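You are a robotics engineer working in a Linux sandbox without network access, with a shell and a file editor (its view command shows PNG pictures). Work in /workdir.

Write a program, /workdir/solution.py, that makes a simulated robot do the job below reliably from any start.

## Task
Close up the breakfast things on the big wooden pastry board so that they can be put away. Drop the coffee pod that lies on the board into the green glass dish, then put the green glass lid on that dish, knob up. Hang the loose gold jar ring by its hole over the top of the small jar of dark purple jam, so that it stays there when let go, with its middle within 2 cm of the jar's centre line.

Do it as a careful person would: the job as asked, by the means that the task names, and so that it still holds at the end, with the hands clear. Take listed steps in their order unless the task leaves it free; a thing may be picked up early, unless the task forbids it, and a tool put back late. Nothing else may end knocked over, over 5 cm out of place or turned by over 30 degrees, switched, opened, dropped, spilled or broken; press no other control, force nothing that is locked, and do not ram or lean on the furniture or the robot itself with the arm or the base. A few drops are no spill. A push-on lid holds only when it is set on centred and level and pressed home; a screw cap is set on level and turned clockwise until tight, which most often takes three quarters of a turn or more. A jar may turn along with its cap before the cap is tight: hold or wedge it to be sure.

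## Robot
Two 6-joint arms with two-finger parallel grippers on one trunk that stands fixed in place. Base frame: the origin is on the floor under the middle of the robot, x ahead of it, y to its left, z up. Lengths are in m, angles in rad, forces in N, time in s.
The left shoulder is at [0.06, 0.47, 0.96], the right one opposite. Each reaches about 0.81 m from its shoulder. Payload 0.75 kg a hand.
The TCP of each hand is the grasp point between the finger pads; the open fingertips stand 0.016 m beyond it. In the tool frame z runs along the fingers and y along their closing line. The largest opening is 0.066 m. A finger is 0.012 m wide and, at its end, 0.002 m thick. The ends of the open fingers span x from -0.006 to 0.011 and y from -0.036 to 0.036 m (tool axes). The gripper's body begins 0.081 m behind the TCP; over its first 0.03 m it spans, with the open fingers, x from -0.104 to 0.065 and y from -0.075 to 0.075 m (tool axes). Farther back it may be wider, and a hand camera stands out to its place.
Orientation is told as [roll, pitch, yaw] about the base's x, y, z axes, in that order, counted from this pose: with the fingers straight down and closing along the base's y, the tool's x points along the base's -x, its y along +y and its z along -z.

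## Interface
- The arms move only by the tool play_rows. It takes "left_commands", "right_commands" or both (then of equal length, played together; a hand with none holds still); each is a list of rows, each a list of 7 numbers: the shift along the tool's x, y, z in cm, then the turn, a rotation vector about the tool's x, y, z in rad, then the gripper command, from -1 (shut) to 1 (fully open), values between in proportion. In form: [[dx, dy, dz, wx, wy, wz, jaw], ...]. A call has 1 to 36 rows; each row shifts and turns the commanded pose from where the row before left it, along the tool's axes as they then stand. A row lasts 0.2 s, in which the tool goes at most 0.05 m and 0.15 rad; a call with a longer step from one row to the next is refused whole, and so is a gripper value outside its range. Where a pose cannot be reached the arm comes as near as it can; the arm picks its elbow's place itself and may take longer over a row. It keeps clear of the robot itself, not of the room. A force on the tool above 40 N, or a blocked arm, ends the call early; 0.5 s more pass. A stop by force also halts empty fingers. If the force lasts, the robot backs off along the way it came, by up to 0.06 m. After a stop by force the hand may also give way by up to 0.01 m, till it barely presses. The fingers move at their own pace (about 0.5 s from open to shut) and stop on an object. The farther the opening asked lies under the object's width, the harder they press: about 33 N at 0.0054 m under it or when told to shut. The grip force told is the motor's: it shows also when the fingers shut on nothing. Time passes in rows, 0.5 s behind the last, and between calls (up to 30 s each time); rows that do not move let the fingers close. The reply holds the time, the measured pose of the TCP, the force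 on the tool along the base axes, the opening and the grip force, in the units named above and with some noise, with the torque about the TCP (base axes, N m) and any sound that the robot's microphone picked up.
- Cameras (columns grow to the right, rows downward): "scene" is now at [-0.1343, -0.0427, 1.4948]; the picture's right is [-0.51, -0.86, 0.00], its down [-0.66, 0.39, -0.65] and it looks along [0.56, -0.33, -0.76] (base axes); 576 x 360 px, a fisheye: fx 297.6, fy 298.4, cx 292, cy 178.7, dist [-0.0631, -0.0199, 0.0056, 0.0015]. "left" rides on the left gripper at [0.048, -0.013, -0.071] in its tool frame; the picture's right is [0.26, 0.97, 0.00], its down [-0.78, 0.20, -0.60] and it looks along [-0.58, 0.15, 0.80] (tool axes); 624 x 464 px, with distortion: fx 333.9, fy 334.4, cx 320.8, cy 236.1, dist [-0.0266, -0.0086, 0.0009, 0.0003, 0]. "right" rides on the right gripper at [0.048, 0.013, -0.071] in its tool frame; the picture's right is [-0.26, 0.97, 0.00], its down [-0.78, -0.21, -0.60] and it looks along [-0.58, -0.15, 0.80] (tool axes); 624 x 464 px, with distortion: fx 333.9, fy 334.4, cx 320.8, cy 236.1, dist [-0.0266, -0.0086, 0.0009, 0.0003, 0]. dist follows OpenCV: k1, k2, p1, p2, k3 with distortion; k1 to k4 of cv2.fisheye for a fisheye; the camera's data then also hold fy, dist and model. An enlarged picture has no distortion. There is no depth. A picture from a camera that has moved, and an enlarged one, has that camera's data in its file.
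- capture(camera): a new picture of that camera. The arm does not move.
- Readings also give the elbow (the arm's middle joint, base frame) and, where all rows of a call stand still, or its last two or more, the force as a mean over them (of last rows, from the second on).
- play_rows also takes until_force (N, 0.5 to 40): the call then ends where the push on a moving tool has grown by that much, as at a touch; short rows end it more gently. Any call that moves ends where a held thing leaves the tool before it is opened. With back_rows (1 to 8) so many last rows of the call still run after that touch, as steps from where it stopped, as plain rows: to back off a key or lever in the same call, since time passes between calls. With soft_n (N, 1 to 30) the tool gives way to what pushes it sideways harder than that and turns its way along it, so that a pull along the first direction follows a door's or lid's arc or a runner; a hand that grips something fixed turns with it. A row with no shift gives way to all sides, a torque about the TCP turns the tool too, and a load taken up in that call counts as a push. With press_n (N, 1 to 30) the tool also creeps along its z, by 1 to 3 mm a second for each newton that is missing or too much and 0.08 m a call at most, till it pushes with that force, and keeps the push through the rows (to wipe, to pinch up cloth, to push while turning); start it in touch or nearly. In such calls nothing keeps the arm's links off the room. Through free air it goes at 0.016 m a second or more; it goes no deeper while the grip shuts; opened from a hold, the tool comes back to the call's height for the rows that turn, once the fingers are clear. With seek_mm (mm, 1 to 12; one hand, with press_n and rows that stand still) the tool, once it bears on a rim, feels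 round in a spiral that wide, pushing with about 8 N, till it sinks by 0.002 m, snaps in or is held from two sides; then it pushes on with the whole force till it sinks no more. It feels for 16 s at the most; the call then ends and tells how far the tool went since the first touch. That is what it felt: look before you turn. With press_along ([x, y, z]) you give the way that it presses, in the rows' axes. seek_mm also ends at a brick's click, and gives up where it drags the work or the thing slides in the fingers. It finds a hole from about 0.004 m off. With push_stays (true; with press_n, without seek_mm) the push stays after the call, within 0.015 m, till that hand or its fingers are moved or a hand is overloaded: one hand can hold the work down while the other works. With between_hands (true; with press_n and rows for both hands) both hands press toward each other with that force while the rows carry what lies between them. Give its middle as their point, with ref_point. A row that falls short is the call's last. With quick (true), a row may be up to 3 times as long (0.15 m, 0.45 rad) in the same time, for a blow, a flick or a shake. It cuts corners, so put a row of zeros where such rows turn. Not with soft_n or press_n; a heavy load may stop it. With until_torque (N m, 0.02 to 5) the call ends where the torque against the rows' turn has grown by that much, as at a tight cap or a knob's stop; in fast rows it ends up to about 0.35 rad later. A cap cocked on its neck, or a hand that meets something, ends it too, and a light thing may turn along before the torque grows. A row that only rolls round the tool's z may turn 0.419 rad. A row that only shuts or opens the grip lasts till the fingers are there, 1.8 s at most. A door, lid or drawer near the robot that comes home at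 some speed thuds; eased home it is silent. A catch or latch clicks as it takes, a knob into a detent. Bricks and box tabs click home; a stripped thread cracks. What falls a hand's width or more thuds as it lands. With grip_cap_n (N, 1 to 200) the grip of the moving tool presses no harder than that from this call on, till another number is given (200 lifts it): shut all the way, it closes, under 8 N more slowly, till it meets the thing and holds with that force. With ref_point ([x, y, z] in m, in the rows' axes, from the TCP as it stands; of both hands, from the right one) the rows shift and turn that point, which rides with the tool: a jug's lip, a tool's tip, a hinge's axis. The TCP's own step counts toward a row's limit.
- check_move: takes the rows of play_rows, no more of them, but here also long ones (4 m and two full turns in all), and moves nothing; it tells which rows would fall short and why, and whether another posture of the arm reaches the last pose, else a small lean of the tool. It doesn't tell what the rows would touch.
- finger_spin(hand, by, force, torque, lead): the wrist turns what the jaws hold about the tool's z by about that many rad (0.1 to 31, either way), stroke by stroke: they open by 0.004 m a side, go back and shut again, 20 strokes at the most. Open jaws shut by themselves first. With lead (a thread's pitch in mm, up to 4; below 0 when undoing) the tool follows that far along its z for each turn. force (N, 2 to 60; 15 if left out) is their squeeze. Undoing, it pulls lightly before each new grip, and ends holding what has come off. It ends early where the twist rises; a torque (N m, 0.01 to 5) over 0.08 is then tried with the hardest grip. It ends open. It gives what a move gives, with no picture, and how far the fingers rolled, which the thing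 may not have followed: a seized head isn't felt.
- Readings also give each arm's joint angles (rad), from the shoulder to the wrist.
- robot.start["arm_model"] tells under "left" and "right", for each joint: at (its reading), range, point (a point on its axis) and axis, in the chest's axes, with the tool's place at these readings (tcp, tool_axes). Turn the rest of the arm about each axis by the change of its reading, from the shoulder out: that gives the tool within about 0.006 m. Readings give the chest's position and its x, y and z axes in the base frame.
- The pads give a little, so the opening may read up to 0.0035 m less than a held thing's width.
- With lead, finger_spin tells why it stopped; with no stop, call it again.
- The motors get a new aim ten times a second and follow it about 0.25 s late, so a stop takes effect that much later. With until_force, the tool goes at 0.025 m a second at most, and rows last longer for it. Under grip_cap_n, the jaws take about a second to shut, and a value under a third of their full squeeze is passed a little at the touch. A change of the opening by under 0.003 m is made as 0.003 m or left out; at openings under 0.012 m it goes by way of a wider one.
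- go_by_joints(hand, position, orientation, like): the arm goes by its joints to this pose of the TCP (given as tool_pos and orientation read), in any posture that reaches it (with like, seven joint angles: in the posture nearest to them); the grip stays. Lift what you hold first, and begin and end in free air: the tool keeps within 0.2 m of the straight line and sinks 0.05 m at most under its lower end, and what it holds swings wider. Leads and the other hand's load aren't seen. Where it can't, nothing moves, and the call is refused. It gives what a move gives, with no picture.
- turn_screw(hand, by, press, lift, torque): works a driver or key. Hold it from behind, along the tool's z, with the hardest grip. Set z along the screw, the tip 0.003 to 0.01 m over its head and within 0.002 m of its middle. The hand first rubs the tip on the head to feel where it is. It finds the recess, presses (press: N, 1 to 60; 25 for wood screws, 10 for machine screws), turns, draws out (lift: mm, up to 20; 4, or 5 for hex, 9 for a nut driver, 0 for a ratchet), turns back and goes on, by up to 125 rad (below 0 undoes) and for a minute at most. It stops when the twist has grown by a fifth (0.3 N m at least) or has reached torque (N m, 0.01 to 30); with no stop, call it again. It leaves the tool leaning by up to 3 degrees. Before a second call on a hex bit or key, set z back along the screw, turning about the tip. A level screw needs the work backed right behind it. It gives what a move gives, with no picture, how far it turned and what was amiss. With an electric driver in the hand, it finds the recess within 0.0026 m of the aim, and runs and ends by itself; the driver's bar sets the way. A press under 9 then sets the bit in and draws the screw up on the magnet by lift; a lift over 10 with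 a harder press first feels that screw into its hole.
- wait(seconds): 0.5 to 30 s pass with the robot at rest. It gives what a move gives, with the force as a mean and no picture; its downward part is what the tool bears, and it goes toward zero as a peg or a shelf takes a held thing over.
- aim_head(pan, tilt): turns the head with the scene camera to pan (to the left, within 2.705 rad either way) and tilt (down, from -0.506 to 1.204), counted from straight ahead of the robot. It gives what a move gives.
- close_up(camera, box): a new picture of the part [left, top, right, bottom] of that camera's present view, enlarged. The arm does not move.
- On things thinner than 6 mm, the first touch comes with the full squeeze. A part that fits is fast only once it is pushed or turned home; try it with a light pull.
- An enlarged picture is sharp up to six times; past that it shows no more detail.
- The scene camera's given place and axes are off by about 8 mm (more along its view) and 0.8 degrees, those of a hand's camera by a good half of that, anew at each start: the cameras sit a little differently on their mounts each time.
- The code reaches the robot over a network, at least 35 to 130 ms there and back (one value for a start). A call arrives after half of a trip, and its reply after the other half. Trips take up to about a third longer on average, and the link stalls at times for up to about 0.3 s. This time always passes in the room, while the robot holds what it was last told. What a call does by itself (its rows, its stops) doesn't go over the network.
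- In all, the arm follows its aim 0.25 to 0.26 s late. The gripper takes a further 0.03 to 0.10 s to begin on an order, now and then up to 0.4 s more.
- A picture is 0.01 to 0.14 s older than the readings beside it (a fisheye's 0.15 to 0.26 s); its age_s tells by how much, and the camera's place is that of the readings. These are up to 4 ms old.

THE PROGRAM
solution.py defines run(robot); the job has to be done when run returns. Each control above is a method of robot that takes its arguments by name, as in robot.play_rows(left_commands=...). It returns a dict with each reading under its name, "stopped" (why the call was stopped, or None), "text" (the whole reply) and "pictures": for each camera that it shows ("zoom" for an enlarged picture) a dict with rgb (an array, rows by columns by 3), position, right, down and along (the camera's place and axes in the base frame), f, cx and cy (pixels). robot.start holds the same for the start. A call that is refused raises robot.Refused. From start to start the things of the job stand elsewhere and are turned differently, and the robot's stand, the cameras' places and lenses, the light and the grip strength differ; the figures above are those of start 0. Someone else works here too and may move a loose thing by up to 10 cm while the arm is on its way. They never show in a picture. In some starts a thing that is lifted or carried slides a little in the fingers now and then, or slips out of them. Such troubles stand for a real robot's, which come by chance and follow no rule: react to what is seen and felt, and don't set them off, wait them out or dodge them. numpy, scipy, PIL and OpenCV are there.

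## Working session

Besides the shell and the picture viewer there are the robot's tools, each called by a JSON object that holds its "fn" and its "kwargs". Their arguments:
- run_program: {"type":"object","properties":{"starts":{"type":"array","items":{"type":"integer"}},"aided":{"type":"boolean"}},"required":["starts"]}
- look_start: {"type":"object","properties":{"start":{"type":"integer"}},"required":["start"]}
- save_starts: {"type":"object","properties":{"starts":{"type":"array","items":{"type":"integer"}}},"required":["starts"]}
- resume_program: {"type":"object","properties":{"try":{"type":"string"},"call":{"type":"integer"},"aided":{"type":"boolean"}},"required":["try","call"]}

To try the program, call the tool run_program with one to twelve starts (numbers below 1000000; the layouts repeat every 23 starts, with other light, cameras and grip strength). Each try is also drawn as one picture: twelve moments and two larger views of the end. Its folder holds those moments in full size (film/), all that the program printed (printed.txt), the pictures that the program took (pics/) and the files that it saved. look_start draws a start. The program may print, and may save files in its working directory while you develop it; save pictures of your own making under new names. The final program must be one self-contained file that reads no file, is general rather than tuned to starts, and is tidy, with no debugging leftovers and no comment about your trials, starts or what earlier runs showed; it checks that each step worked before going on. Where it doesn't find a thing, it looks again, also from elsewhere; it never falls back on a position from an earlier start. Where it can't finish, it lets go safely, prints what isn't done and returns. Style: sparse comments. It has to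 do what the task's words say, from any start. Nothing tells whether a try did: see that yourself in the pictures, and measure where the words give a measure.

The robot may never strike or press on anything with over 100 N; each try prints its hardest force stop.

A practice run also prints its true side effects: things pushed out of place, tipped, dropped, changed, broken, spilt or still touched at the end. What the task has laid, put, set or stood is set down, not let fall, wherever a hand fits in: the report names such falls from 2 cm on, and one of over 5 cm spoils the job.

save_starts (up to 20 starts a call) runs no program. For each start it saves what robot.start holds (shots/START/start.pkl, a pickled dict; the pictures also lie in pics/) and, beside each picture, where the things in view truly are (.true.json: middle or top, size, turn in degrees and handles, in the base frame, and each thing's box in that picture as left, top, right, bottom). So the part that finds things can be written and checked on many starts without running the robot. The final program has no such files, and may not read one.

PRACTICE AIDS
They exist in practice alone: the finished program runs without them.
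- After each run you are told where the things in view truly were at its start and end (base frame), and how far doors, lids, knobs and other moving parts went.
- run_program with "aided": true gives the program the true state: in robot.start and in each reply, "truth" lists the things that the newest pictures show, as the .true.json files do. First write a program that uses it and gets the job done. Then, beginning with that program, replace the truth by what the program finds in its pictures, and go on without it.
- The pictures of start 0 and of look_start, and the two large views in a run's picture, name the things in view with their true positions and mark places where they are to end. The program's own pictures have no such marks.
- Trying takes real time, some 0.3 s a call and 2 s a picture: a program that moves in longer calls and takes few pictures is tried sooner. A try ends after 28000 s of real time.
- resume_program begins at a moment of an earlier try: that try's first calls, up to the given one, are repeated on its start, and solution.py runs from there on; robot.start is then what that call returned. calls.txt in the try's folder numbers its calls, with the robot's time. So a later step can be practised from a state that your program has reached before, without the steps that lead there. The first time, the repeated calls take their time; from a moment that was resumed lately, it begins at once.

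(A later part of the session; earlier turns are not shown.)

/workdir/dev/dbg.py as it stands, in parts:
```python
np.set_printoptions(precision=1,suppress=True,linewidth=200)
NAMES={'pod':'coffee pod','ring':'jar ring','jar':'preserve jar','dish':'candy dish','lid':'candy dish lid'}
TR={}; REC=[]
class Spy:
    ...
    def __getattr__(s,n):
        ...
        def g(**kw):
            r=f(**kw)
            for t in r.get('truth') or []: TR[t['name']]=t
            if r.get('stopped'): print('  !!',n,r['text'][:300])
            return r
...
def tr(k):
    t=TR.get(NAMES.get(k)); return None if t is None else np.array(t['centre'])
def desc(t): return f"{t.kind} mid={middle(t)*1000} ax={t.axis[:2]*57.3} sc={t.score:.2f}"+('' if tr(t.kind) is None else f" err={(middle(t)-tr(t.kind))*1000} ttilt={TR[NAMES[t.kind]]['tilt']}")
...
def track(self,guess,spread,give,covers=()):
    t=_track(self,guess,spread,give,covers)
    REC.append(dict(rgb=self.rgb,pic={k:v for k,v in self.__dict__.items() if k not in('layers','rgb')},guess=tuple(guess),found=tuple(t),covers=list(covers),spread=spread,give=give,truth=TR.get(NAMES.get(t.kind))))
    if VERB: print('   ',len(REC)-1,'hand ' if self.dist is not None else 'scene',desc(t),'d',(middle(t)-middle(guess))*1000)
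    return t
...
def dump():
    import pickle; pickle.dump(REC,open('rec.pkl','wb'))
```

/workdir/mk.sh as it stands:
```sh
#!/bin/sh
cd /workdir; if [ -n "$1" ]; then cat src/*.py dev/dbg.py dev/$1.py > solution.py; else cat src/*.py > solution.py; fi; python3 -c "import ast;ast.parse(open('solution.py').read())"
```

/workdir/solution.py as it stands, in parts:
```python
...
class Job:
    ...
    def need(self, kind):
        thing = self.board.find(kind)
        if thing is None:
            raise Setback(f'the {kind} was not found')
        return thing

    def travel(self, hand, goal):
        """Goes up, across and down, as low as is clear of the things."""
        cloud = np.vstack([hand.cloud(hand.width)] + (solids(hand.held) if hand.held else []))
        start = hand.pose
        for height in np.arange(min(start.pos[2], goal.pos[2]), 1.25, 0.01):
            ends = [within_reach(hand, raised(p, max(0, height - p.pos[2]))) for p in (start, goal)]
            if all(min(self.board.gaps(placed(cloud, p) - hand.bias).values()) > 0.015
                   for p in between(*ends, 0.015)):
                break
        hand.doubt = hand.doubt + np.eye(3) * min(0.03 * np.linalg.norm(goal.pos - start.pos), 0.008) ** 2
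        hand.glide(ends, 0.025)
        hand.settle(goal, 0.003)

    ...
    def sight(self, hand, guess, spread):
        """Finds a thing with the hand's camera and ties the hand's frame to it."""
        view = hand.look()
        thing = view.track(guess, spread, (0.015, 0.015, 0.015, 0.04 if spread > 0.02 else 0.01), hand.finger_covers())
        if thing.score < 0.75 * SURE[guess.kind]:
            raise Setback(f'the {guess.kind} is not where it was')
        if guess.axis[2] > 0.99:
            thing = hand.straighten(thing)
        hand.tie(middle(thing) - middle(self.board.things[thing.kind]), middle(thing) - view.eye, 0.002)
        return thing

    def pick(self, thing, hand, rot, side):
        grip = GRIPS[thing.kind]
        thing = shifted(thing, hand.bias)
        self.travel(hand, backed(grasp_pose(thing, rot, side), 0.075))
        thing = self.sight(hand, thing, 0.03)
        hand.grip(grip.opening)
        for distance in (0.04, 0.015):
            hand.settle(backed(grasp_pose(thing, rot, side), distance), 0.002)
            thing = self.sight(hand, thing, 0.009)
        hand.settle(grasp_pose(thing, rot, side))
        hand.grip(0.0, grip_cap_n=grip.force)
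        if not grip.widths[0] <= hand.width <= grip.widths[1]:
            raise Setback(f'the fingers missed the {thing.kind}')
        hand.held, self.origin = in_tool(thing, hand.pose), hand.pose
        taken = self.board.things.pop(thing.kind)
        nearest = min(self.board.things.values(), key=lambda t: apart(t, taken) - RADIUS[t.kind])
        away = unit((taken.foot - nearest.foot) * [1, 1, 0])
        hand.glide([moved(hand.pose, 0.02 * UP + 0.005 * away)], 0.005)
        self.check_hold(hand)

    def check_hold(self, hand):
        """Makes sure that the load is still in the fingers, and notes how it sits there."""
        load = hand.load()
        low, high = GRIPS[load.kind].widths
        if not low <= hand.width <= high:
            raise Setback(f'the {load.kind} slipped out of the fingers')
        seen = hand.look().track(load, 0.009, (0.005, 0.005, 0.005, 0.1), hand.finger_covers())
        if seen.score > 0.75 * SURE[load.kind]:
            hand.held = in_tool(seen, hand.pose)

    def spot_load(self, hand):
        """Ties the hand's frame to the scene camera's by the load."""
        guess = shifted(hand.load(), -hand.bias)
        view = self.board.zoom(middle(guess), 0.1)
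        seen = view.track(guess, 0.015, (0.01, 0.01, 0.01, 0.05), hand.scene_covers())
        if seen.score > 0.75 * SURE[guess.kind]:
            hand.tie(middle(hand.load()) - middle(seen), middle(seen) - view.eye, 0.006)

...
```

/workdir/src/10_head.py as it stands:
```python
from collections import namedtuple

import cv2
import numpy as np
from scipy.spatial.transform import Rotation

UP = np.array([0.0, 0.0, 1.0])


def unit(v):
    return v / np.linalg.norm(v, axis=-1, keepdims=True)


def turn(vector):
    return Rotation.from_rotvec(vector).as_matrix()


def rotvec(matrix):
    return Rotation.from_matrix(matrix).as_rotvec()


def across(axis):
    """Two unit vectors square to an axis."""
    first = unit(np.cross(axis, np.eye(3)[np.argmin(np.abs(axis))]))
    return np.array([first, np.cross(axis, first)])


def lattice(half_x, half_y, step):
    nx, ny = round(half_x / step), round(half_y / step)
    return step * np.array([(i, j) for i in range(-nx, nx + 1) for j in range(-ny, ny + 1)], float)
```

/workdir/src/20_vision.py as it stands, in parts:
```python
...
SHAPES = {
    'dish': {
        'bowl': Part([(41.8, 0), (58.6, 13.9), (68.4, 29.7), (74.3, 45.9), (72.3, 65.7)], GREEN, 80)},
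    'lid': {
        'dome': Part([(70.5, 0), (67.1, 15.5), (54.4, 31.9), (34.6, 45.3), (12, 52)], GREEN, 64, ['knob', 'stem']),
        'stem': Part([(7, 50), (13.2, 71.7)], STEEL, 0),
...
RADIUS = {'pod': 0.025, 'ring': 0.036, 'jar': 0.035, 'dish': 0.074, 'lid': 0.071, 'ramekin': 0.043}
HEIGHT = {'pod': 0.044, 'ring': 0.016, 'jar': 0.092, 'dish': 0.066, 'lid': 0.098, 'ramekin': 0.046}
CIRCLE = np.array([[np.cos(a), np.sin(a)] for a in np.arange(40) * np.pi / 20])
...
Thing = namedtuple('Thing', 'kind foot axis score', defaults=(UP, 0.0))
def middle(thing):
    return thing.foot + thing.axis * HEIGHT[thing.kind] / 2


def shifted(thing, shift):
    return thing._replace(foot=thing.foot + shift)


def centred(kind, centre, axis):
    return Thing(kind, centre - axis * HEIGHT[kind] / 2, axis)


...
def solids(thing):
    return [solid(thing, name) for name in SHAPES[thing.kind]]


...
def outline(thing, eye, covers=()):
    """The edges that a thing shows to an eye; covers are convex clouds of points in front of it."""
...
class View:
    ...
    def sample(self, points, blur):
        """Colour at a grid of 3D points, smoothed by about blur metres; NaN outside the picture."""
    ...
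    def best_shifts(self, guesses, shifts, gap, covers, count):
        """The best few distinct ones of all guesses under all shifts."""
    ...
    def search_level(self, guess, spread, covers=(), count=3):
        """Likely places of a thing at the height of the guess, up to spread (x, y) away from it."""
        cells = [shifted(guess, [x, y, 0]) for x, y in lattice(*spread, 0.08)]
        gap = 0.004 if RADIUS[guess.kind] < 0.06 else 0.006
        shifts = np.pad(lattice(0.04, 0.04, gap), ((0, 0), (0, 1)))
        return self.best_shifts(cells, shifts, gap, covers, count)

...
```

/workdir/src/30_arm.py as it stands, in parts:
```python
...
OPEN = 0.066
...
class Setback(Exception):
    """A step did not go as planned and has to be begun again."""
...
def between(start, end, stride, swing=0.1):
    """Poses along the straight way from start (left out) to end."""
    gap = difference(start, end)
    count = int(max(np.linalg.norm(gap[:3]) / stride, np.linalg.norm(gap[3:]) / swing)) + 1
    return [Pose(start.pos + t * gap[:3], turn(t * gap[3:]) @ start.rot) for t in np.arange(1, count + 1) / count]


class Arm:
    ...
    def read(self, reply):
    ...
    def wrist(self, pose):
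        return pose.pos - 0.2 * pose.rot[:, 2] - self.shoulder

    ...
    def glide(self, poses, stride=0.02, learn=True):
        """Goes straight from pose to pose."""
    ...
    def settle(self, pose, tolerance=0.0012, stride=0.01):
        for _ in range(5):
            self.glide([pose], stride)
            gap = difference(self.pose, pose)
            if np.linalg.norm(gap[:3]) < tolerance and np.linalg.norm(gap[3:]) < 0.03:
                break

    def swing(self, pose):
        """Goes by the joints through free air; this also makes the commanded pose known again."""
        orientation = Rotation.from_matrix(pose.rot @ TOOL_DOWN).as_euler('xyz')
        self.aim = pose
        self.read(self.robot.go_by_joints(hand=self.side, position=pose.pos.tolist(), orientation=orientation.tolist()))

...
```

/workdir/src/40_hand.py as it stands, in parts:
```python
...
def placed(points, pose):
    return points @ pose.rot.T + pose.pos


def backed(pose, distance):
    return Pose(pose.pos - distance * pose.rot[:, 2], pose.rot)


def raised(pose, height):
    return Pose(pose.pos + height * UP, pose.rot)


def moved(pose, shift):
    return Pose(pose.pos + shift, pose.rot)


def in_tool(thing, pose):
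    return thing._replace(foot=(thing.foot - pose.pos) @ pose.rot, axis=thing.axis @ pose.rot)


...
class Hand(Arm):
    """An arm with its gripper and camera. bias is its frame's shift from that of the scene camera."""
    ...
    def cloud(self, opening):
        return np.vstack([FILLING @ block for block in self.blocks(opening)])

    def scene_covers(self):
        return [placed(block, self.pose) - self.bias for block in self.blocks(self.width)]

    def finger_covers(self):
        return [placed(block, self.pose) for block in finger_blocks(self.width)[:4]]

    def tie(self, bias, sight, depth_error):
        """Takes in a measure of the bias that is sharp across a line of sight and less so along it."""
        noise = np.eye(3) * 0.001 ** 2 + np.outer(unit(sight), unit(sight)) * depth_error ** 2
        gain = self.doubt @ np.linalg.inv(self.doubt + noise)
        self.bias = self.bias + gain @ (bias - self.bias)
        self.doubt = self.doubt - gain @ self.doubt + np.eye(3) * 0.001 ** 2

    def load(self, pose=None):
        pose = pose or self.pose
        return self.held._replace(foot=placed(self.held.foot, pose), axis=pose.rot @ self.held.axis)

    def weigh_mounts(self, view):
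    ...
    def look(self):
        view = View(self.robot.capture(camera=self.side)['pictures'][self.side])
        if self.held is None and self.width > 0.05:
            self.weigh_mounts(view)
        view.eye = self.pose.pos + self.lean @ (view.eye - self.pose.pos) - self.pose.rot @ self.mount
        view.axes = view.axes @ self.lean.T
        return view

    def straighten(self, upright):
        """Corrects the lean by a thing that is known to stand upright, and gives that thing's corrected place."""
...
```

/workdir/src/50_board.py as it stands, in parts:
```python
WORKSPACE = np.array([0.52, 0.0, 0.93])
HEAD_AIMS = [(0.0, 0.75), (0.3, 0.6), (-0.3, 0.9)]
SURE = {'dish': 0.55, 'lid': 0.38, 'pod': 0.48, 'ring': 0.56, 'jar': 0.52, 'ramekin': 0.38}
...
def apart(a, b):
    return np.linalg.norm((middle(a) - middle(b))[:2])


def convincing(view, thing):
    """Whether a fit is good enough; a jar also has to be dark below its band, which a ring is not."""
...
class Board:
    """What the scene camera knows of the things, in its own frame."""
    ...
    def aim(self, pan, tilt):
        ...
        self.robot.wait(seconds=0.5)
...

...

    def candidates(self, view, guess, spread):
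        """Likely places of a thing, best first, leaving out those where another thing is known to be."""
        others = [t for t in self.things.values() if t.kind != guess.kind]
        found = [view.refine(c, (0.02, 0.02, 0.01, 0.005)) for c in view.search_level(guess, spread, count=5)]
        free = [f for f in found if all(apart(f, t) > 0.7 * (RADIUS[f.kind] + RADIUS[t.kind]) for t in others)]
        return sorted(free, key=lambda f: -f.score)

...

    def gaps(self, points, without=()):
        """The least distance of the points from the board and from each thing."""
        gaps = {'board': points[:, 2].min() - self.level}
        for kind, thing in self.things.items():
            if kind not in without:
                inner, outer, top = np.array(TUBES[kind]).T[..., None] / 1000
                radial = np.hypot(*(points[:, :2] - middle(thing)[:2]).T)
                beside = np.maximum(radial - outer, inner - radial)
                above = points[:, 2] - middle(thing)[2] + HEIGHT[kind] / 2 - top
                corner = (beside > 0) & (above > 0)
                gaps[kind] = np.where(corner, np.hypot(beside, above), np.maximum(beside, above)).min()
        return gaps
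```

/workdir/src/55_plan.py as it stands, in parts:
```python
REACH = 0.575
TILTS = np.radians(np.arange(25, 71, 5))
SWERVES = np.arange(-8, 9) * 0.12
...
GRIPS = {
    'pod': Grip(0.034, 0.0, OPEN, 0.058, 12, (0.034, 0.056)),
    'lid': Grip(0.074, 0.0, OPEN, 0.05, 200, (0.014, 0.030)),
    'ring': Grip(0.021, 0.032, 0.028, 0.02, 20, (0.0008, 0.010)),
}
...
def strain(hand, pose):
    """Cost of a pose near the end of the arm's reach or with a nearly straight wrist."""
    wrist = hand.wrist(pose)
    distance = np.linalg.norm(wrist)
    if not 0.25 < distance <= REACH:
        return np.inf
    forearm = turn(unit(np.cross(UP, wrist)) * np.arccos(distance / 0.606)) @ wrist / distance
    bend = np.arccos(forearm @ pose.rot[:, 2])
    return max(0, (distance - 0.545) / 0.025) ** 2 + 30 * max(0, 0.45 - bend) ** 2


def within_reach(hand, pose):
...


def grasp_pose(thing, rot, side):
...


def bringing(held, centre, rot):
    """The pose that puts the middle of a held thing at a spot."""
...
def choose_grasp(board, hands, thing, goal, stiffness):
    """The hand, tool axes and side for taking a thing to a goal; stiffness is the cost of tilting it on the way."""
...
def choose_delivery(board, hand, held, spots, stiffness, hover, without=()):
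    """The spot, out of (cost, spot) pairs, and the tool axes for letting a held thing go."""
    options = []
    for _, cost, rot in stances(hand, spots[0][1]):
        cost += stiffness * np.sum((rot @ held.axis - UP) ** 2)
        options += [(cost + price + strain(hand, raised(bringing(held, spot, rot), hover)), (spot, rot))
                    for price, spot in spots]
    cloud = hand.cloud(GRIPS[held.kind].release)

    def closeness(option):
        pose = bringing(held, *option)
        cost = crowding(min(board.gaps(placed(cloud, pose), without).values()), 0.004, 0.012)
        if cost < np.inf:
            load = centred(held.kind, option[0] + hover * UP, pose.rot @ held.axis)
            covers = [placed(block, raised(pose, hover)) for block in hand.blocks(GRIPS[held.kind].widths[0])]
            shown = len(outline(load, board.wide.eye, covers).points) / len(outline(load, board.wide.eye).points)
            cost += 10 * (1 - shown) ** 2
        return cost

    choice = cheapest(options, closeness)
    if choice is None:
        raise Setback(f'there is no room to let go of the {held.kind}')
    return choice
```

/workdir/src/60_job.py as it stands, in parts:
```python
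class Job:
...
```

```bash
cd /workdir; ls runs | tail -20; ls runs/021_start19; cat runs/021_start19/log.txt; cat runs/021_start19/printed.txt | tail -30; cat dev/mont.py dev/ds.py
```

```text
015_start9
016_start0
016_start1
016_start10
016_start12
016_start15
016_start19
016_start2
016_start21
016_start3
016_start4
016_start6
016_start8
017_start9
018_start9
019_start6
020_start6
021_start19
021_start2
021_start9
calls.txt
film
film.png
log.txt
pics
printed.txt
rec.pkl
solution.py
dish mid=[583.8 -72.2 964.7] ax=[ 0.  -0.1] sc=0.86 err=[  8.8 -11.2  -2.3] ttilt=0
lid mid=[ 582.1 -222.2  980.7] ax=[-0.  -0.1] sc=0.64 err=[  7.1 -11.2  -2.3] ttilt=0
pod mid=[565.7 147.5 953.7] ax=[-0. -0.] sc=0.80 err=[ 10.7 -11.5  -2.3] ttilt=0
ring mid=[564.2  52.5 939.7] ax=[-0.1  0. ] sc=0.77 err=[  7.2 -11.5  -2.3] ttilt=0
jar mid=[659.6  42.  977.7] ax=[-0.  0.] sc=0.74 err=[  9.6 -12.   -2.3] ttilt=0
ramekin mid=[656.  156.8 954.7] ax=[-0.1  0. ] sc=0.61
SETBACK there is no room to take the pod
SETBACK there is no room to take the pod
SETBACK there is no room to take the pod
PICK lid right [55.  39.2] 1
    6 hand  lid mid=[ 576.1 -209.2  978.3] ax=[-0.8  2.5] sc=0.66 err=[ 1.1  1.8 -4.7] ttilt=0 d [-6.  13.  -2.4]
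    7 hand  lid mid=[ 576.3 -207.9  979.2] ax=[0.1 0.1] sc=0.58 err=[ 1.3  3.1 -3.8] ttilt=0 d [ 1.1 -1.7 -0.9]
    8 hand  lid mid=[ 577.4 -208.5  979.2] ax=[ 0.1 -0.1] sc=0.48 err=[ 2.4  2.5 -3.8] ttilt=0 d [ 1.1 -0.7 -0.2]
    9 hand  lid mid=[ 581.3 -211.2  992.9] ax=[2.3 2.5] sc=0.56 err=[ 7.3  5.8 -5.1] ttilt=1 d [ 4.8  3.6 -1.3]
  w 0.0243 held [18.3 -0.2 19.4] bias [-5.5 14.  -1.3] lean [2.6 0.6 0. ]
    10 hand  lid mid=[ 577.9  -54.2 1068.6] ax=[-3.1  0.9] sc=0.52 err=[ 4.9 10.8 -5.4] ttilt=5 d [-0.8  4.   0.6]
    11 scene lid mid=[ 587.5  -76.6 1065.7] ax=[-3.4 -4.8] sc=0.66 err=[ 14.5 -11.6  -8.3] ttilt=5 d [ 4.1 -8.4 -4.1]
lid [61. 57.] [-2. -1. 82.] 3 -> [-1.  3. 82.] 0
SETBACK there is no room to take the ring
SETBACK there is no room to take the ring
SETBACK there is no room to take the ring
SETBACK there is no room to take the pod
SETBACK there is no room to take the pod
SETBACK there is no room to take the pod
lid [61. 57.] [-2. -1. 82.] 3 -> [-1.  3. 82.] 0
SETBACK there is no room to take the ring
SETBACK there is no room to take the ring
SETBACK there is no room to take the ring
import sys,glob,os
from PIL import Image, ImageDraw
# usage: mont.py run pattern cols scale [idx...]
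run=sys.argv[1]
if run=='last': run=sorted(glob.glob('/workdir/runs/*'))[-1]
elif not os.path.isdir(run): run=glob.glob(f'/workdir/runs/{run}_*')[0]
pats=sys.argv[2].split(','); cols=int(sys.argv[3]); sc=float(sys.argv[4])
f=sorted(sum([glob.glob(f'{run}/pics/*{p}*.png') for p in pats],[]))
if len(sys.argv)>5: f=[x for x in f if int(os.path.basename(x).split('_')[0]) in map(int,sys.argv[5:])]
else: f=[x for x in f if not os.path.basename(x).startswith('000')]
ims=[Image.open(x).convert('RGB') for x in f]
w=int(max(i.width for i in ims)*sc); h=int(max(i.height for i in ims)*sc)
im=Image.new('RGB',(w*cols,h*((len(f)+cols-1)//cols)))
for i,(x,a) in enumerate(zip(f,ims)):
    if 'left' in x or 'right' in x: a=a.rotate(180)
    a=a.resize((int(a.width*sc),int(a.height*sc)),Image.LANCZOS); ImageDraw.Draw(a).text((3,3),os.path.basename(x),fill=(0,255,255))
    im.paste(a,((i%cols)*w,(i//cols)*h))
im.save('/workdir/pics/a.png'); print(run,len(f),im.size)
import pickle,glob,numpy as np,cv2,sys,time
np.set_printoptions(precision=4,suppress=True,linewidth=200)
NAMES={'pod':'coffee pod','ring':'jar ring','jar':'preserve jar','dish':'candy dish','lid':'candy dish lid'}
FILES=sorted(glob.glob('/workdir/runs/016_*/data.pkl'))
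def load(i):
    d=pickle.load(open(FILES[i],'rb')); o={}
    for p in d['pics']:
        o[p['tag']+(p['arm']['h'][0].upper() if p['tag']=='park' else '')]=p
    return o
def tfoot(p,k):
    if k=='bowl': return tfoot(p,'dish')+[0.07,0.23,0]
    t=p['truth'][NAMES[k]]; return np.array([*t['centre'][:2],t['foot_top_z'][0]])
def crop(view,pts_list,size=400,flip=False,margin=1.25):
    uv=np.vstack([view.project(p) for p in pts_list]); c=(uv.max(0)+uv.min(0))/2; h=(uv.max(0)-uv.min(0)).max()/2*margin
    s=size/(2*h)*(-1 if flip else 1)
    M=np.array([[s,0,size/2-s*c[0]],[0,s,size/2-s*c[1]]])
    im=cv2.warpAffine(view.rgb,M,(size,size),flags=cv2.INTER_CUBIC)
    for p,col in zip(pts_list,[(255,0,255),(0,255,255),(0,0,255)]):
        for u in view.project(p): cv2.circle(im,tuple(np.round((M[:,:2]@u+M[:,2])*8).astype(int)),10,col,-1,cv2.LINE_AA,3)
    return im
def save(ims,cols,name='a'):
    while len(ims)%cols: ims.append(np.zeros_like(ims[0]))
    cv2.imwrite(f'/workdir/pics/{name}.png',np.vstack([np.hstack(ims[i:i+cols]) for i in range(0,len(ims),cols)])[...,::-1])
```

View /workdir/start0/pics/000_scene.png

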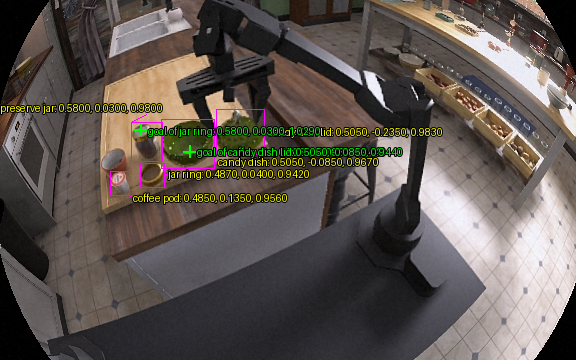

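```bash
cd /workdir; ls runs/021_start9/pics | grep png | tr '\n' ' '; python3 dev/mont.py runs/021_start9 zoom 6 0.4
```

```text
000_left.png 000_right.png 000_scene.png 003_left.png 006_right.png 010_scene.png 011_zoom.png 012_zoom.png 013_zoom.png 014_zoom.png 015_zoom.png 016_zoom.png 017_zoom.png 018_zoom.png 019_zoom.png 024_left.png 027_left.png 030_left.png 035_left.png 040_left.png 041_zoom.png 043_zoom.png 052_zoom.png 053_zoom.png 054_zoom.png 058_right.png 064_right.png 067_right.png 072_right.png 076_right.png 077_zoom.png 080_zoom.png 089_zoom.png 090_zoom.png 091_zoom.png 095_left.png 098_left.png 102_left.png 104_left.png 109_left.png 115_left.png 116_zoom.png 120_zoom.png 128_zoom.png runs/021_start9 22 (1380, 920)
```

View /workdir/pics/a.png

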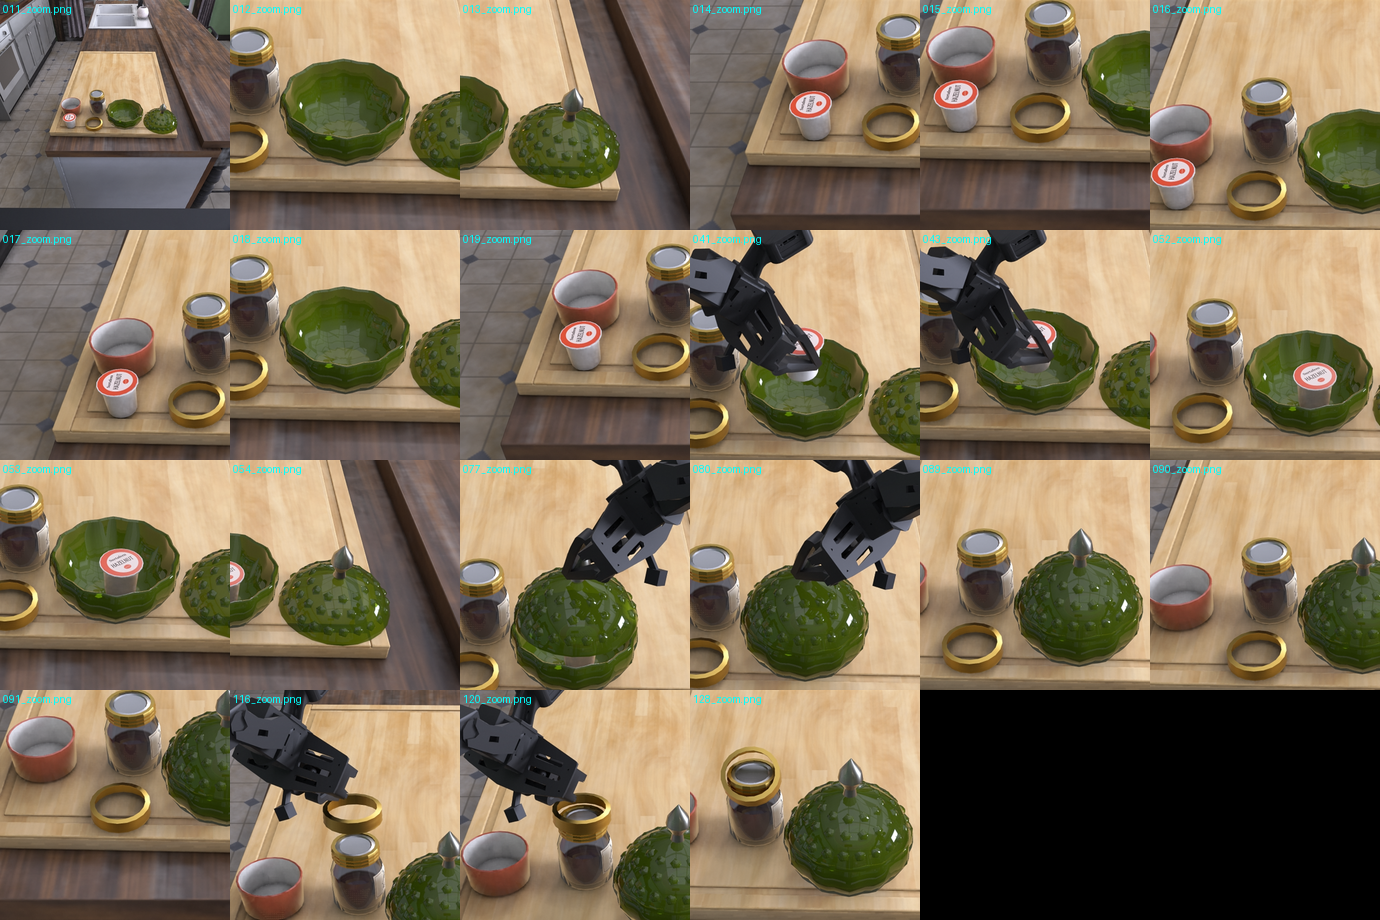

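```bash
cd /workdir; cat dev/pre.py; python3 - <<'E'
import re
p='src/55_plan.py'; s=open(p).read()
s=s.replace("REACH = 0.575\nTILTS = np.radians(np.arange(25, 71, 5))","REACH = 0.575\nTILTS = np.radians(np.arange(25, 76, 5))")
s=s.replace('''    wrist = hand.wrist(pose)
    distance = np.linalg.norm(wrist)
    if not 0.25 < distance <= REACH:
        return np.inf
''','''    wrist = hand.wrist(moved(pose, hand.bias))
    distance = np.linalg.norm(wrist)
    if not 0.25 < distance < 0.6:
        return np.inf
''')
s=s.replace('''    return max(0, (distance - 0.545) / 0.025) ** 2 + 30 * max(0, 0.45 - bend) ** 2
''','''    stretch = max(0, (distance - 0.545) / 0.025) ** 2 + max(0, (distance - REACH) / 0.003) ** 2
    return stretch + 30 * max(0, 0.45 - bend) ** 2
''')
s=s.replace("options += [(cost + price + strain(hand, raised(bringing(held, spot, rot), hover)), (spot, rot))","options += [(cost + price + strain(hand, raised(bringing(held, spot, rot), 0.01)), (spot, rot))")
open(p,'w').write(s)
E
cat > dev/p1.py <<'E'
import pickle,sys,glob,time
exec(''.join(open(f).read() for f in sorted(glob.glob('/workdir/src/*.py'))))
np.set_printoptions(precision=0,suppress=True,linewidth=200)
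D={0:(.505,-.085),1:(.441,-.085),2:(.4,-.085),3:(.461,.015),4:(.479,-.085),5:(.4,-.035),6:(.409,.015),7:(.414,-.085),8:(.477,.015),9:(.495,-.035),10:(.42,-.085),11:(.509,-.035),12:(.575,.006),13:(.494,-.035),14:(.515,-.035),15:(.523,-.085),16:(.483,-.035),17:(.484,-.085),18:(.514,-.035),19:(.575,-.061),20:(.501,-.085),21:(.525,-.035),22:(.471,.015)}
OFF=dict(dish=(0,0),lid=(0,-.15),pod=(-.02,.22),ring=(-.018,.125),jar=(.075,.115),ramekin=(.07,.23))
class R: start=pickle.load(open('/workdir/shots/0/start.pkl','rb'))
def ang(R): return np.array([np.arccos(-R[2,2]),np.arctan2(R[1,2],R[0,2])])*57.3
class W: eye=np.array([-0.11,0,1.5])
def setup(i,err=(0,0)):
    job=Job(R); B=job.board; B.level=0.934; B.wide=W
    B.things={k:Thing(k,np.array([*(np.array(D[i])+o+err),0.934])) for k,o in OFF.items()}
    return job,B
def wd(h,p): return int(1000*np.linalg.norm(h.wrist(p)))
def gp(B,h,p,o,wo=()):
    g=B.gaps(placed(h.cloud(o),p),wo); k=min(g,key=g.get); return f'{k[:3]}{g[k]*1000:.0f}'
if __name__=='__main__':
  for i in map(int,sys.argv[1:]):
    job,B=setup(i); T=B.things; dish=T['dish']; out=[]; t0=time.time()
    lowest = dish.foot + (0.012 + HEIGHT['pod'] / 2) * UP
    for k in ('pod','lid','ring'):
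        th=T[k]
        if k=='pod': spot=lowest; goal=spot+0.035*UP; st=20; hov=.03; wo=[]
        if k=='lid': spot=dish.foot + (HEIGHT['dish'] + HEIGHT['lid'] / 2) * UP; goal=spot+0.015*UP; st=300; hov=.02; wo=[]
        if k=='ring': spot=T['jar'].foot + (HEIGHT['jar'] + HEIGHT['ring'] / 2) * UP; goal=spot+0.01*UP; st=100; hov=.035; wo=['jar']
        h,rot,side=choose_grasp(B,job.hands,th,goal,st); g=grasp_pose(th,rot,side); s=f'{k} {h.side[0]}{side:+d} {ang(rot)} {wd(h,g)} {gp(B,h,g,GRIPS[k].opening,[k])}'
        held=in_tool(th,g); T.pop(k)
        back = unit((h.shoulder - dish.foot) * [1, 1, 0])
        spots=[(0,spot)] if k!='pod' else [(250 * drop + 30 * near, lowest + drop * UP + near * back) for drop in np.arange(11) * 0.004 for near in (0, 0.012, 0.024)]
        sp,r=choose_delivery(B,h,held,spots,st,hov,wo); p=bringing(held,sp,r)
        out.append(s+f'>{ang(r)} {wd(h,p)} {gp(B,h,p,GRIPS[k].release,wo)}'+(f' {(sp-lowest)*1000}' if k=='pod' else ''))
        if k=='lid': T['lid']=centred('lid',spot,UP)
    print(i,' | '.join(out),f'{time.time()-t0:.1f}s')
E
python3 dev/p1.py 19 12 15 21 0 9 2 6 3
```

```text
for f in ['src/10_head.py','src/20_vision.py','dev/ds.py']: exec(open('/workdir/'+f).read())
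_tf=tfoot
def tfoot(p,k): return _tf(p,'bowl' if k=='ramekin' else k)
19 pod l+1 [ 55. -12.] 452 boa18>[ 65. -60.] 557 dis9 [-17.  17.  36.] | lid r+1 [55. 40.] 449 dis41>[55. 52.] 549 dis63 | ring l+1 [ 55. -19.] 490 boa5>[ 65. -42.] 572 ram38 0.7s
12 pod l+1 [ 45. -33.] 438 boa17>[ 55. -63.] 566 dis11 [ 0.  0. 32.] | lid r+1 [65. 12.] 463 dis37>[65. 57.] 563 dis46 | ring l+1 [ 50. -48.] 481 boa5>[ 55. -37.] 565 ram56 1.3s
15 pod l+1 [ 50. -23.] 430 boa18>[ 60. -64.] 564 dis12 [-8.  9. 36.] | lid r+1 [40. 27.] 439 dis40>[40. 60.] 552 dis67 | ring l+1 [ 50. -51.] 489 boa5>[ 55. -39.] 567 ram55 1.0s
21 pod l+1 [ 50. -12.] 412 boa18>[ 55. -68.] 549 dis10 [-8.  9. 32.] | lid r+1 [50. 25.] 431 dis39>[50. 57.] 546 dis67 | ring l+1 [ 50. -20.] 449 boa5>[ 50. -36.] 557 ram65 1.5s
0 pod l+1 [ 55. -18.] 410 boa18>[ 60. -65.] 554 dis12 [-8.  9. 36.] | lid r+1 [40. 28.] 425 dis40>[40. 62.] 540 dis67 | ring l+1 [ 50. -25.] 468 boa5>[ 55. -47.] 561 ram53 1.2s
9 pod l+1 [ 45. -21.] 396 boa17>[ 50. -70.] 553 dis11 [ 0.  0. 28.] | lid r+1 [45. 33.] 423 dis41>[45. 73.] 556 dis67 | ring l+1 [ 45. -49.] 451 boa4>[ 45. -37.] 551 ram68 1.5s
2 pod l+1 [ 40. -39.] 372 boa17>[ 45. -79.] 551 dis10 [ 0.  0. 24.] | lid r+1 [40. 35.] 348 dis41>[40. 69.] 477 dis67 | ring l+1 [ 40. -53.] 435 boa4>[ 40. -54.] 539 ram75 1.6s
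6 pod l+1 [ 35. -36.] 336 boa16>[ 25. -87.] 547 dis8 [0. 0. 4.] | lid r+1 [40. 44.] 408 dis44>[40. 82.] 555 dis67 | ring l+1 [ 40. -45.] 371 boa4>[ 40. -46.] 485 ram71 1.5s
3 pod l+1 [ 35. -32.] 374 boa16>[ 30. -69.] 552 dis7 [0. 0. 8.] | lid r+1 [45. 40.] 425 dis42>[45. 64.] 555 dis67 | ring l+1 [ 40. -41.] 406 boa4>[ 40. -42.] 522 ram70 1.8s
```

```bash
cd /workdir; python3 - <<'E'
p='src/50_board.py'; s=open(p).read()
a=s.index("    def candidates(self"); b=s.index("    def gaps(self")
s=s[:a]+'''    def candidates(self, view, guess, spread, give):
        """Likely places of a thing, best first, leaving out those where another thing is known to be."""
        others = [t for t in self.things.values() if t.kind != guess.kind]
        found = [view.refine(c, give) for c in view.search_level(guess, spread, count=5)]
        free = [f for f in found if all(apart(f, t) > 0.7 * (RADIUS[f.kind] + RADIUS[t.kind]) for t in others)]
        return sorted(free, key=lambda f: -f.score)

    def survey(self):
        """Finds the things on the board, and its height from their sizes in the pictures."""
        views = {}
        overview = self.zoom(WORKSPACE, 0.4)
        for kind in SHAPES:
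            if kind in self.things:
                continue
            for guess in self.candidates(overview, Thing(kind, WORKSPACE), SEARCHED, (0.02, 0.02, 0.01, 0.005))[:3]:
                views[kind] = self.zoom(middle(guess), 0.1)
                thing = views[kind].track(guess, 0.01, (0.03, 0.03, 0.03, 0.005))
                if convincing(views[kind], thing):
                    self.things[kind] = thing
                    break
        heights = [t.foot[2] for t in self.things.values() if t.kind != 'dish']
        self.level = np.median(heights or [self.level])
        for kind in views.keys() & self.things.keys():
            ray = self.things[kind].foot - views[kind].eye
            foot = views[kind].eye + ray * (self.level - views[kind].eye[2]) / ray[2]
            self.things[kind] = views[kind].refine(Thing(kind, foot), RESTING)

    def confirm(self, guess):
        view = self.zoom(middle(guess), 0.1)
        thing = view.refine(guess, RESTING)
        if convincing(view, thing):
            self.things[thing.kind] = thing._replace(axis=guess.axis)
            return self.things[thing.kind]
        return None

    def find(self, kind):
        """Looks for a thing where it was, then all over the board."""
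        if kind in self.things and self.confirm(self.things[kind]):
            return self.things[kind]
        anywhere = Thing(kind, np.append(WORKSPACE[:2], self.level))
        guesses = self.candidates(self.zoom(WORKSPACE, 0.4), anywhere, SEARCHED, RESTING)
        return next(filter(None, map(self.confirm, guesses[:3])), None)

    def expect(self, kind, covers):
        """Makes sure that a thing has not been moved, as far as it can be seen past the covers."""
        thing = self.things[kind]
        if len(outline(thing, self.wide.eye, covers).points) > 32:
            seen = self.zoom(middle(thing), 0.1).refine(thing, RESTING, covers)
            if seen.score < 0.5 * SURE[kind] or apart(seen, thing) > 0.005:
                raise Setback(f'the {kind} has been moved')

    def pod_share(self, dish):
        """The share of the dish's opening that is far less green than the glass."""
        disc = np.pad(np.linspace(0.1, 1, 15)[:, None, None] ** 0.5 * 0.06 * CIRCLE, ((0, 0), (0, 0), (0, 1)))
        pale = self.zoom(middle(dish), 0.1).sample(dish.foot + HEIGHT['dish'] * UP + disc, 0.002) @ [-1, 1, 0]
        return np.mean(pale > np.percentile(pale, 30) + 0.8)

    def lid_over(self, dish):
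        """The lid as it lies on the dish, or None."""
        guess = Thing('lid', dish.foot + HEIGHT['dish'] * UP)
        view = self.zoom(middle(guess), 0.1)
        lid = view.track(guess, 0.02, (0.02, 0.02, 0.002, 0.1), solids(dish))
        return lid if lid.score > SURE['lid'] else None

    def ring_over(self, jar):
        """The ring as it hangs on the jar, or None."""
        top = jar.foot + HEIGHT['jar'] * UP
        view = self.zoom(top, 0.1)
        axes = [unit(UP + np.append(lean, 0)) for lean in lattice(0.5, 0.5, 0.25)]
        guesses = [centred('ring', top + 0.003 * UP, axis) for axis in axes]
        found = view.best_shifts(guesses, np.pad(lattice(0.012, 0.012, 0.003), ((0, 0), (0, 1))), 0.003, (), 1)
        ring = view.refine(found[0], (0.01, 0.01, 0.003, 0.1))
        return ring if ring.score > 0.3 else None

'''+s[b:]
s=s.replace("HEAD_AIMS =","SEARCHED = (0.24, 0.4)\nRESTING = (0.02, 0.02, 0.0002, 0.005)\nHEAD_AIMS =")
open(p,'w').write(s)
E
cat > src/60_job.py <<'E'
ATTEMPTS = 5


class Job:
    def __init__(self, robot):
        self.robot = robot
        self.board = Board(robot)
        self.hands = [Hand(robot, 'left'), Hand(robot, 'right')]
        self.origin = None

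    def prepare(self):
        for hand in self.hands:
            hand.swing(hand.home)
            hand.grip(OPEN)
            hand.look()
        for pan, tilt in HEAD_AIMS:
            self.board.aim(pan, tilt)
            self.board.survey()
            if len(self.board.things) == len(SHAPES):
                break

    def need(self, kind):
        thing = self.board.find(kind)
        if thing is None:
            raise Setback(f'the {kind} was not found')
        return thing

    def travel(self, hand, goal):
        """Goes up, across and down, as low as is clear of the things."""
        cloud = np.vstack([hand.cloud(hand.width)] + (solids(hand.held) if hand.held else []))
        start, goal = hand.pose, within_reach(hand, goal)
        for height in np.arange(min(start.pos[2], goal.pos[2]), 1.25, 0.01):
            ends = [within_reach(hand, raised(p, max(0, height - p.pos[2]))) for p in (start, goal)]
            if all(min(self.board.gaps(placed(cloud, p) - hand.bias).values()) > 0.015
                   for p in between(*ends, 0.015)):
                break
        hand.doubt = hand.doubt + np.eye(3) * min(0.03 * np.linalg.norm(goal.pos - start.pos), 0.008) ** 2
        hand.glide(ends, 0.025)
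        hand.settle(goal, 0.003)

    def retreat(self, hand):
        """Puts back what a hand still holds and takes it home."""
        if hand.holds():
            self.travel(hand, raised(self.origin, 0.015))
            self.set_down(hand, self.origin, 0.003)
        if hand.held:
            self.let_go(hand)
        hand.glide([within_reach(hand, raised(hand.pose, 0.04))], 0.006)
        hand.glide([within_reach(hand, raised(hand.pose, hand.home.pos[2] - hand.pose.pos[2])), hand.home], 0.03)
        hand.swing(hand.home)
        hand.grip(OPEN)

    def sight(self, hand, guess, spread):
        """Finds a thing with the hand's camera and ties the hand's frame to it."""
        view = hand.look()
        thing = view.track(guess, spread, (0.015, 0.015, 0.015, 0.04 if spread > 0.02 else 0.01), hand.finger_covers())
        if thing.score < 0.75 * SURE[guess.kind]:
            raise Setback(f'the {guess.kind} is not where it was')
        if guess.axis[2] > 0.99:
            thing = hand.straighten(thing)
        hand.tie(middle(thing) - middle(self.board.things[thing.kind]), middle(thing) - view.eye, 0.002)
        return thing

    def approach(self, hand, thing, pose):
        """Goes to a pose, given in the scene camera's frame, and finds a thing from there."""
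        self.travel(hand, moved(pose, hand.bias))
        self.board.expect(thing.kind, hand.scene_covers())
        return self.sight(hand, shifted(thing, hand.bias), 0.03)

    def pick(self, thing, hand, rot, side):
        grip = GRIPS[thing.kind]
        thing = self.approach(hand, thing, backed(grasp_pose(thing, rot, side), 0.075))
        hand.grip(grip.opening)
        for distance in (0.04, 0.015):
            hand.settle(backed(grasp_pose(thing, rot, side), distance), 0.002)
            thing = self.sight(hand, thing, 0.009)
        hand.settle(grasp_pose(thing, rot, side))
        hand.grip(0.0, grip_cap_n=grip.force)
        hand.held, self.origin = in_tool(thing, hand.pose), hand.pose
        if not hand.holds():
            raise Setback(f'the fingers missed the {thing.kind}')
        taken = self.board.things.pop(thing.kind)
        nearest = min(self.board.things.values(), key=lambda t: apart(t, taken) - RADIUS[t.kind])
        away = unit((taken.foot - nearest.foot) * [1, 1, 0])
        hand.glide([moved(hand.pose, 0.02 * UP + 0.005 * away)], 0.005)
        self.check_hold(hand)

    def check_hold(self, hand):
        """Makes sure that the load is still in the fingers, and notes how it sits there."""
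        load = hand.load()
        if not hand.holds():
            raise Setback(f'the {load.kind} slipped out of the fingers')
        seen = hand.look().track(load, 0.009, (0.005, 0.005, 0.005, 0.1), hand.finger_covers())
        if seen.score > 0.75 * SURE[load.kind]:
            hand.held = in_tool(seen, hand.pose)

    def spot_load(self, hand):
        """Ties the hand's frame to the scene camera's by the load."""
        guess = shifted(hand.load(), -hand.bias)
        view = self.board.zoom(middle(guess), 0.1)
        seen = view.track(guess, 0.015, (0.01, 0.01, 0.01, 0.05), hand.scene_covers())
        if seen.score > 0.75 * SURE[guess.kind]:
            hand.tie(middle(hand.load()) - middle(seen), middle(seen) - view.eye, 0.006)

    def bring(self, hand, target, spot, rot, hover):
        """Carries the load to just above a spot on a target, and gives the pose that puts it on the spot."""
        self.travel(hand, bringing(hand.held, spot + hand.bias + hover * UP, rot))
        self.check_hold(hand)
        self.spot_load(hand)
        self.board.expect(target, hand.scene_covers() + solids(shifted(hand.load(), -hand.bias)))
        return bringing(hand.held, spot + hand.bias, rot)

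    def set_down(self, hand, pose, press):
        hand.settle(raised(pose, 0.007))
        hand.glide([raised(pose, -press)], 0.003, learn=False)

    def let_go(self, hand):
        kind, hand.held = hand.held.kind, None
        hand.grip(GRIPS[kind].release, grip_cap_n=200)

    def pod_into_dish(self):
        dish, pod = self.need('dish'), self.need('pod')
        lowest = dish.foot + (0.012 + HEIGHT['pod'] / 2) * UP
        hand, rot, side = choose_grasp(self.board, self.hands, pod, lowest + 0.035 * UP, 20)
        self.pick(pod, hand, rot, side)
        back = unit((hand.shoulder - dish.foot) * [1, 1, 0])
        spots = [(250 * drop + 30 * near, lowest + drop * UP + near * back)
                 for drop in np.arange(10) * 0.004 for near in (0, 0.012, 0.024)]
        spot, rot = choose_delivery(self.board, hand, hand.held, spots, 20, 0.03)
        hand.settle(self.bring(hand, 'dish', spot, rot, 0.04), 0.003)
        self.let_go(hand)

    def lid_onto_dish(self):
        dish, lid = self.need('dish'), self.need('lid')
        spot = dish.foot + (HEIGHT['dish'] + HEIGHT['lid'] / 2) * UP
        hand, rot, side = choose_grasp(self.board, self.hands, lid, spot + 0.015 * UP, 300)
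        self.pick(lid, hand, rot, side)
        spot, rot = choose_delivery(self.board, hand, hand.held, [(0, spot)], 300, 0.02)
        self.set_down(hand, self.bring(hand, 'dish', spot, rot, 0.02), 0.007)
        self.let_go(hand)

    def ring_onto_jar(self):
        jar, ring = self.need('jar'), self.need('ring')
        spot = jar.foot + (HEIGHT['jar'] + HEIGHT['ring'] / 2) * UP
        hand, rot, side = choose_grasp(self.board, self.hands, ring, spot + 0.01 * UP, 100)
        held = in_tool(ring, grasp_pose(ring, rot, side))
        _, onto = choose_delivery(self.board, hand, held, [(0, spot)], 100, 0.035, ['jar'])
        self.approach(hand, jar, backed(bringing(held, spot + 0.015 * UP, onto), 0.04))
        taught = hand.bias, hand.lean
        self.pick(ring, hand, rot, side)
        hand.bias, hand.lean = taught
        self.travel(hand, bringing(hand.held, spot + hand.bias + 0.035 * UP, onto))
        hand.doubt = np.eye(3) * 0.002 ** 2
        self.set_down(hand, self.bring(hand, 'jar', spot, onto, 0.035), 0.001)
        self.let_go(hand)

    def pod_is_in(self):
        return self.board.pod_share(self.need('dish')) > 0.05

    def lid_is_on(self):
        dish = self.board.things['dish']
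        lid = self.board.lid_over(dish)
        if lid:
            self.board.things['lid'] = lid
        return bool(lid) and apart(lid, dish) < 0.008 and lid.axis[2] > np.cos(0.12)

    def ring_is_on(self):
        jar = self.board.things['jar']
        ring = self.board.ring_over(jar)
        return bool(ring) and apart(ring, jar) < 0.018

    def tried(self, action):
        """Does an action and gives its result; after a setback it says so and gives False."""
        try:
            return action() is not False
        except (Setback, self.robot.Refused) as setback:
            print(f'Setback: {setback}')
            return False

    def see_through(self, step, check):
        for _ in range(ATTEMPTS):
            self.tried(step)
            for hand in self.hands:
                for _ in range(3):
                    if np.linalg.norm(hand.pose.pos - hand.home.pos) > 0.04:
                        self.tried(lambda: self.retreat(hand))
            if self.tried(lambda: bool(check())):
                return True
        return False


def run(robot):
    job = Job(robot)
    steps = [(job.pod_into_dish, job.pod_is_in, 'the pod is not in the dish'),
             (job.lid_onto_dish, job.lid_is_on, 'the lid is not on the dish'),
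             (job.ring_onto_jar, job.ring_is_on, 'the ring is not on the jar')]
    job.tried(job.prepare)
    while steps and job.see_through(*steps[0][:2]):
        steps.pop(0)
    print('Not done: ' + ', '.join(words for *_, words in steps) if steps else 'Done.')
E
python3 - <<'E'
p='/workdir/src/40_hand.py'; s=open(p).read()
s=s.replace('''    def load(self, pose=None):
        pose = pose or self.pose
        return self.held._replace(foot=placed(self.held.foot, pose), axis=pose.rot @ self.held.axis)
''','''    def holds(self):
        return bool(self.held) and GRIPS[self.held.kind].widths[0] <= self.width <= GRIPS[self.held.kind].widths[1]

    def load(self):
        return self.held._replace(foot=placed(self.held.foot, self.pose), axis=self.pose.rot @ self.held.axis)
''')
open(p,'w').write(s)
E
cat > dev/t_full.py <<'E'
import sys
_run=run
def wrap(cls,name,after):
    f=getattr(cls,name)
    def g(self,*a,**k):
        r=f(self,*a,**k); after(self,r,*a); return r
    setattr(cls,name,g)
def instrument(out):
    S={}
    def say(*a):
        for f in (out,sys.stdout): print(*a,file=f)
    lg=Job.let_go; pk=Job.pick; tri=Job.tried; ex=Board.expect
    def let_go(self,hand):
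        k=hand.held.kind; to={'pod':'dish','lid':'dish','ring':'jar'}[k]
        if TR:
            self.board.zoom(middle(hand.load())-hand.bias,0.1); S[k]=f"{k} {ang(hand.pose.rot).round()} {((tr(k)-tr(to))*1000).round()} {TR[NAMES[k]]['tilt']}"
        print('LETGO',k,S.get(k),hand.width); lg(self,hand)
    def pick(self,thing,hand,rot,side):
        print('PICK',thing.kind,hand.side,ang(rot),side); pk(self,thing,hand,rot,side); print('  w',hand.width,'held',middle(hand.held)*1000,'bias',hand.bias*1000,'lean',rotvec(hand.lean)*57.3)
    def tried(self,action):
        def a():
            try: return action()
            except (Setback,self.robot.Refused) as e: print('SB',NCALL[0],str(e)[:110],file=out); raise
        return tri(self,a)
    Job.let_go=let_go; Job.pick=pick; Job.tried=tried
    def res(k,to,extra):
        s=f"{S.pop(k,k)} -> {((tr(k)-tr(to))*1000).round()} {TR[NAMES[k]]['tilt']}" if TR else k
        say(s,'|',extra)
    wrap(Board,'pod_share',lambda s,r,d: res('pod','dish',f'{r:.2f}'))
    def rel(r,d): return r and f"{((middle(r)-middle(d))*1000).round()} {np.arccos(r.axis[2])*57.3:.0f} {r.score:.2f}"
    wrap(Board,'lid_over',lambda s,r,d: res('lid','dish',rel(r,d)))
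    wrap(Board,'ring_over',lambda s,r,d: res('ring','jar',rel(r,d)))
    def sv(s,r):
        global VERB; VERB=True
        for t in s.things.values(): print(desc(t))
    wrap(Board,'survey',sv)
    def expect(self,kind,covers):
        th=self.things[kind]; rf=View.refine; n=len(outline(th,self.wide.eye,covers).points)
        def refine(v,*a,**k):
            r=rf(v,*a,**k); print('   expect',n,desc(r),(middle(r)-middle(th))*1000); return r
        View.refine=refine
        try: ex(self,kind,covers)
        finally: View.refine=rf
    Board.expect=expect
    zm=Board.zoom
    def zoom(self,spot,radius):
        v=zm(self,spot,radius); ZOOMS.append(dict(call=NCALL[0],rgb=v.rgb,pic={k:x for k,x in v.__dict__.items() if k not in('layers','rgb')},things={k:tuple(t) for k,t in self.things.items()},level=self.level,truth=dict(TR))); return v
    Board.zoom=zoom
ZOOMS=[]
def run(robot):
    global VERB
    out=sys.stdout; sys.stdout=open('log.txt','w'); VERB=False
    instrument(out)
    try: _run(Spy(robot))
    finally:
        dump(); import pickle; pickle.dump(ZOOMS,open('zooms.pkl','wb')); sys.stdout.close(); sys.stdout=out; print(open('log.txt').read().splitlines()[-1])
E
python3 - <<'E'
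p='/workdir/dev/dbg.py'; s=open(p).read()
s=s.replace("TR={}; REC=[]","TR={}; REC=[]; NCALL=[0]").replace("            r=f(**kw)\n","            NCALL[0]+=1; r=f(**kw)\n").replace("print('  !!',n,","print('  !!',NCALL[0],n,").replace("precision=1,","precision=1,")
open(p,'w').write(s)
E
./mk.sh t_full
```

```text
(no output)
```

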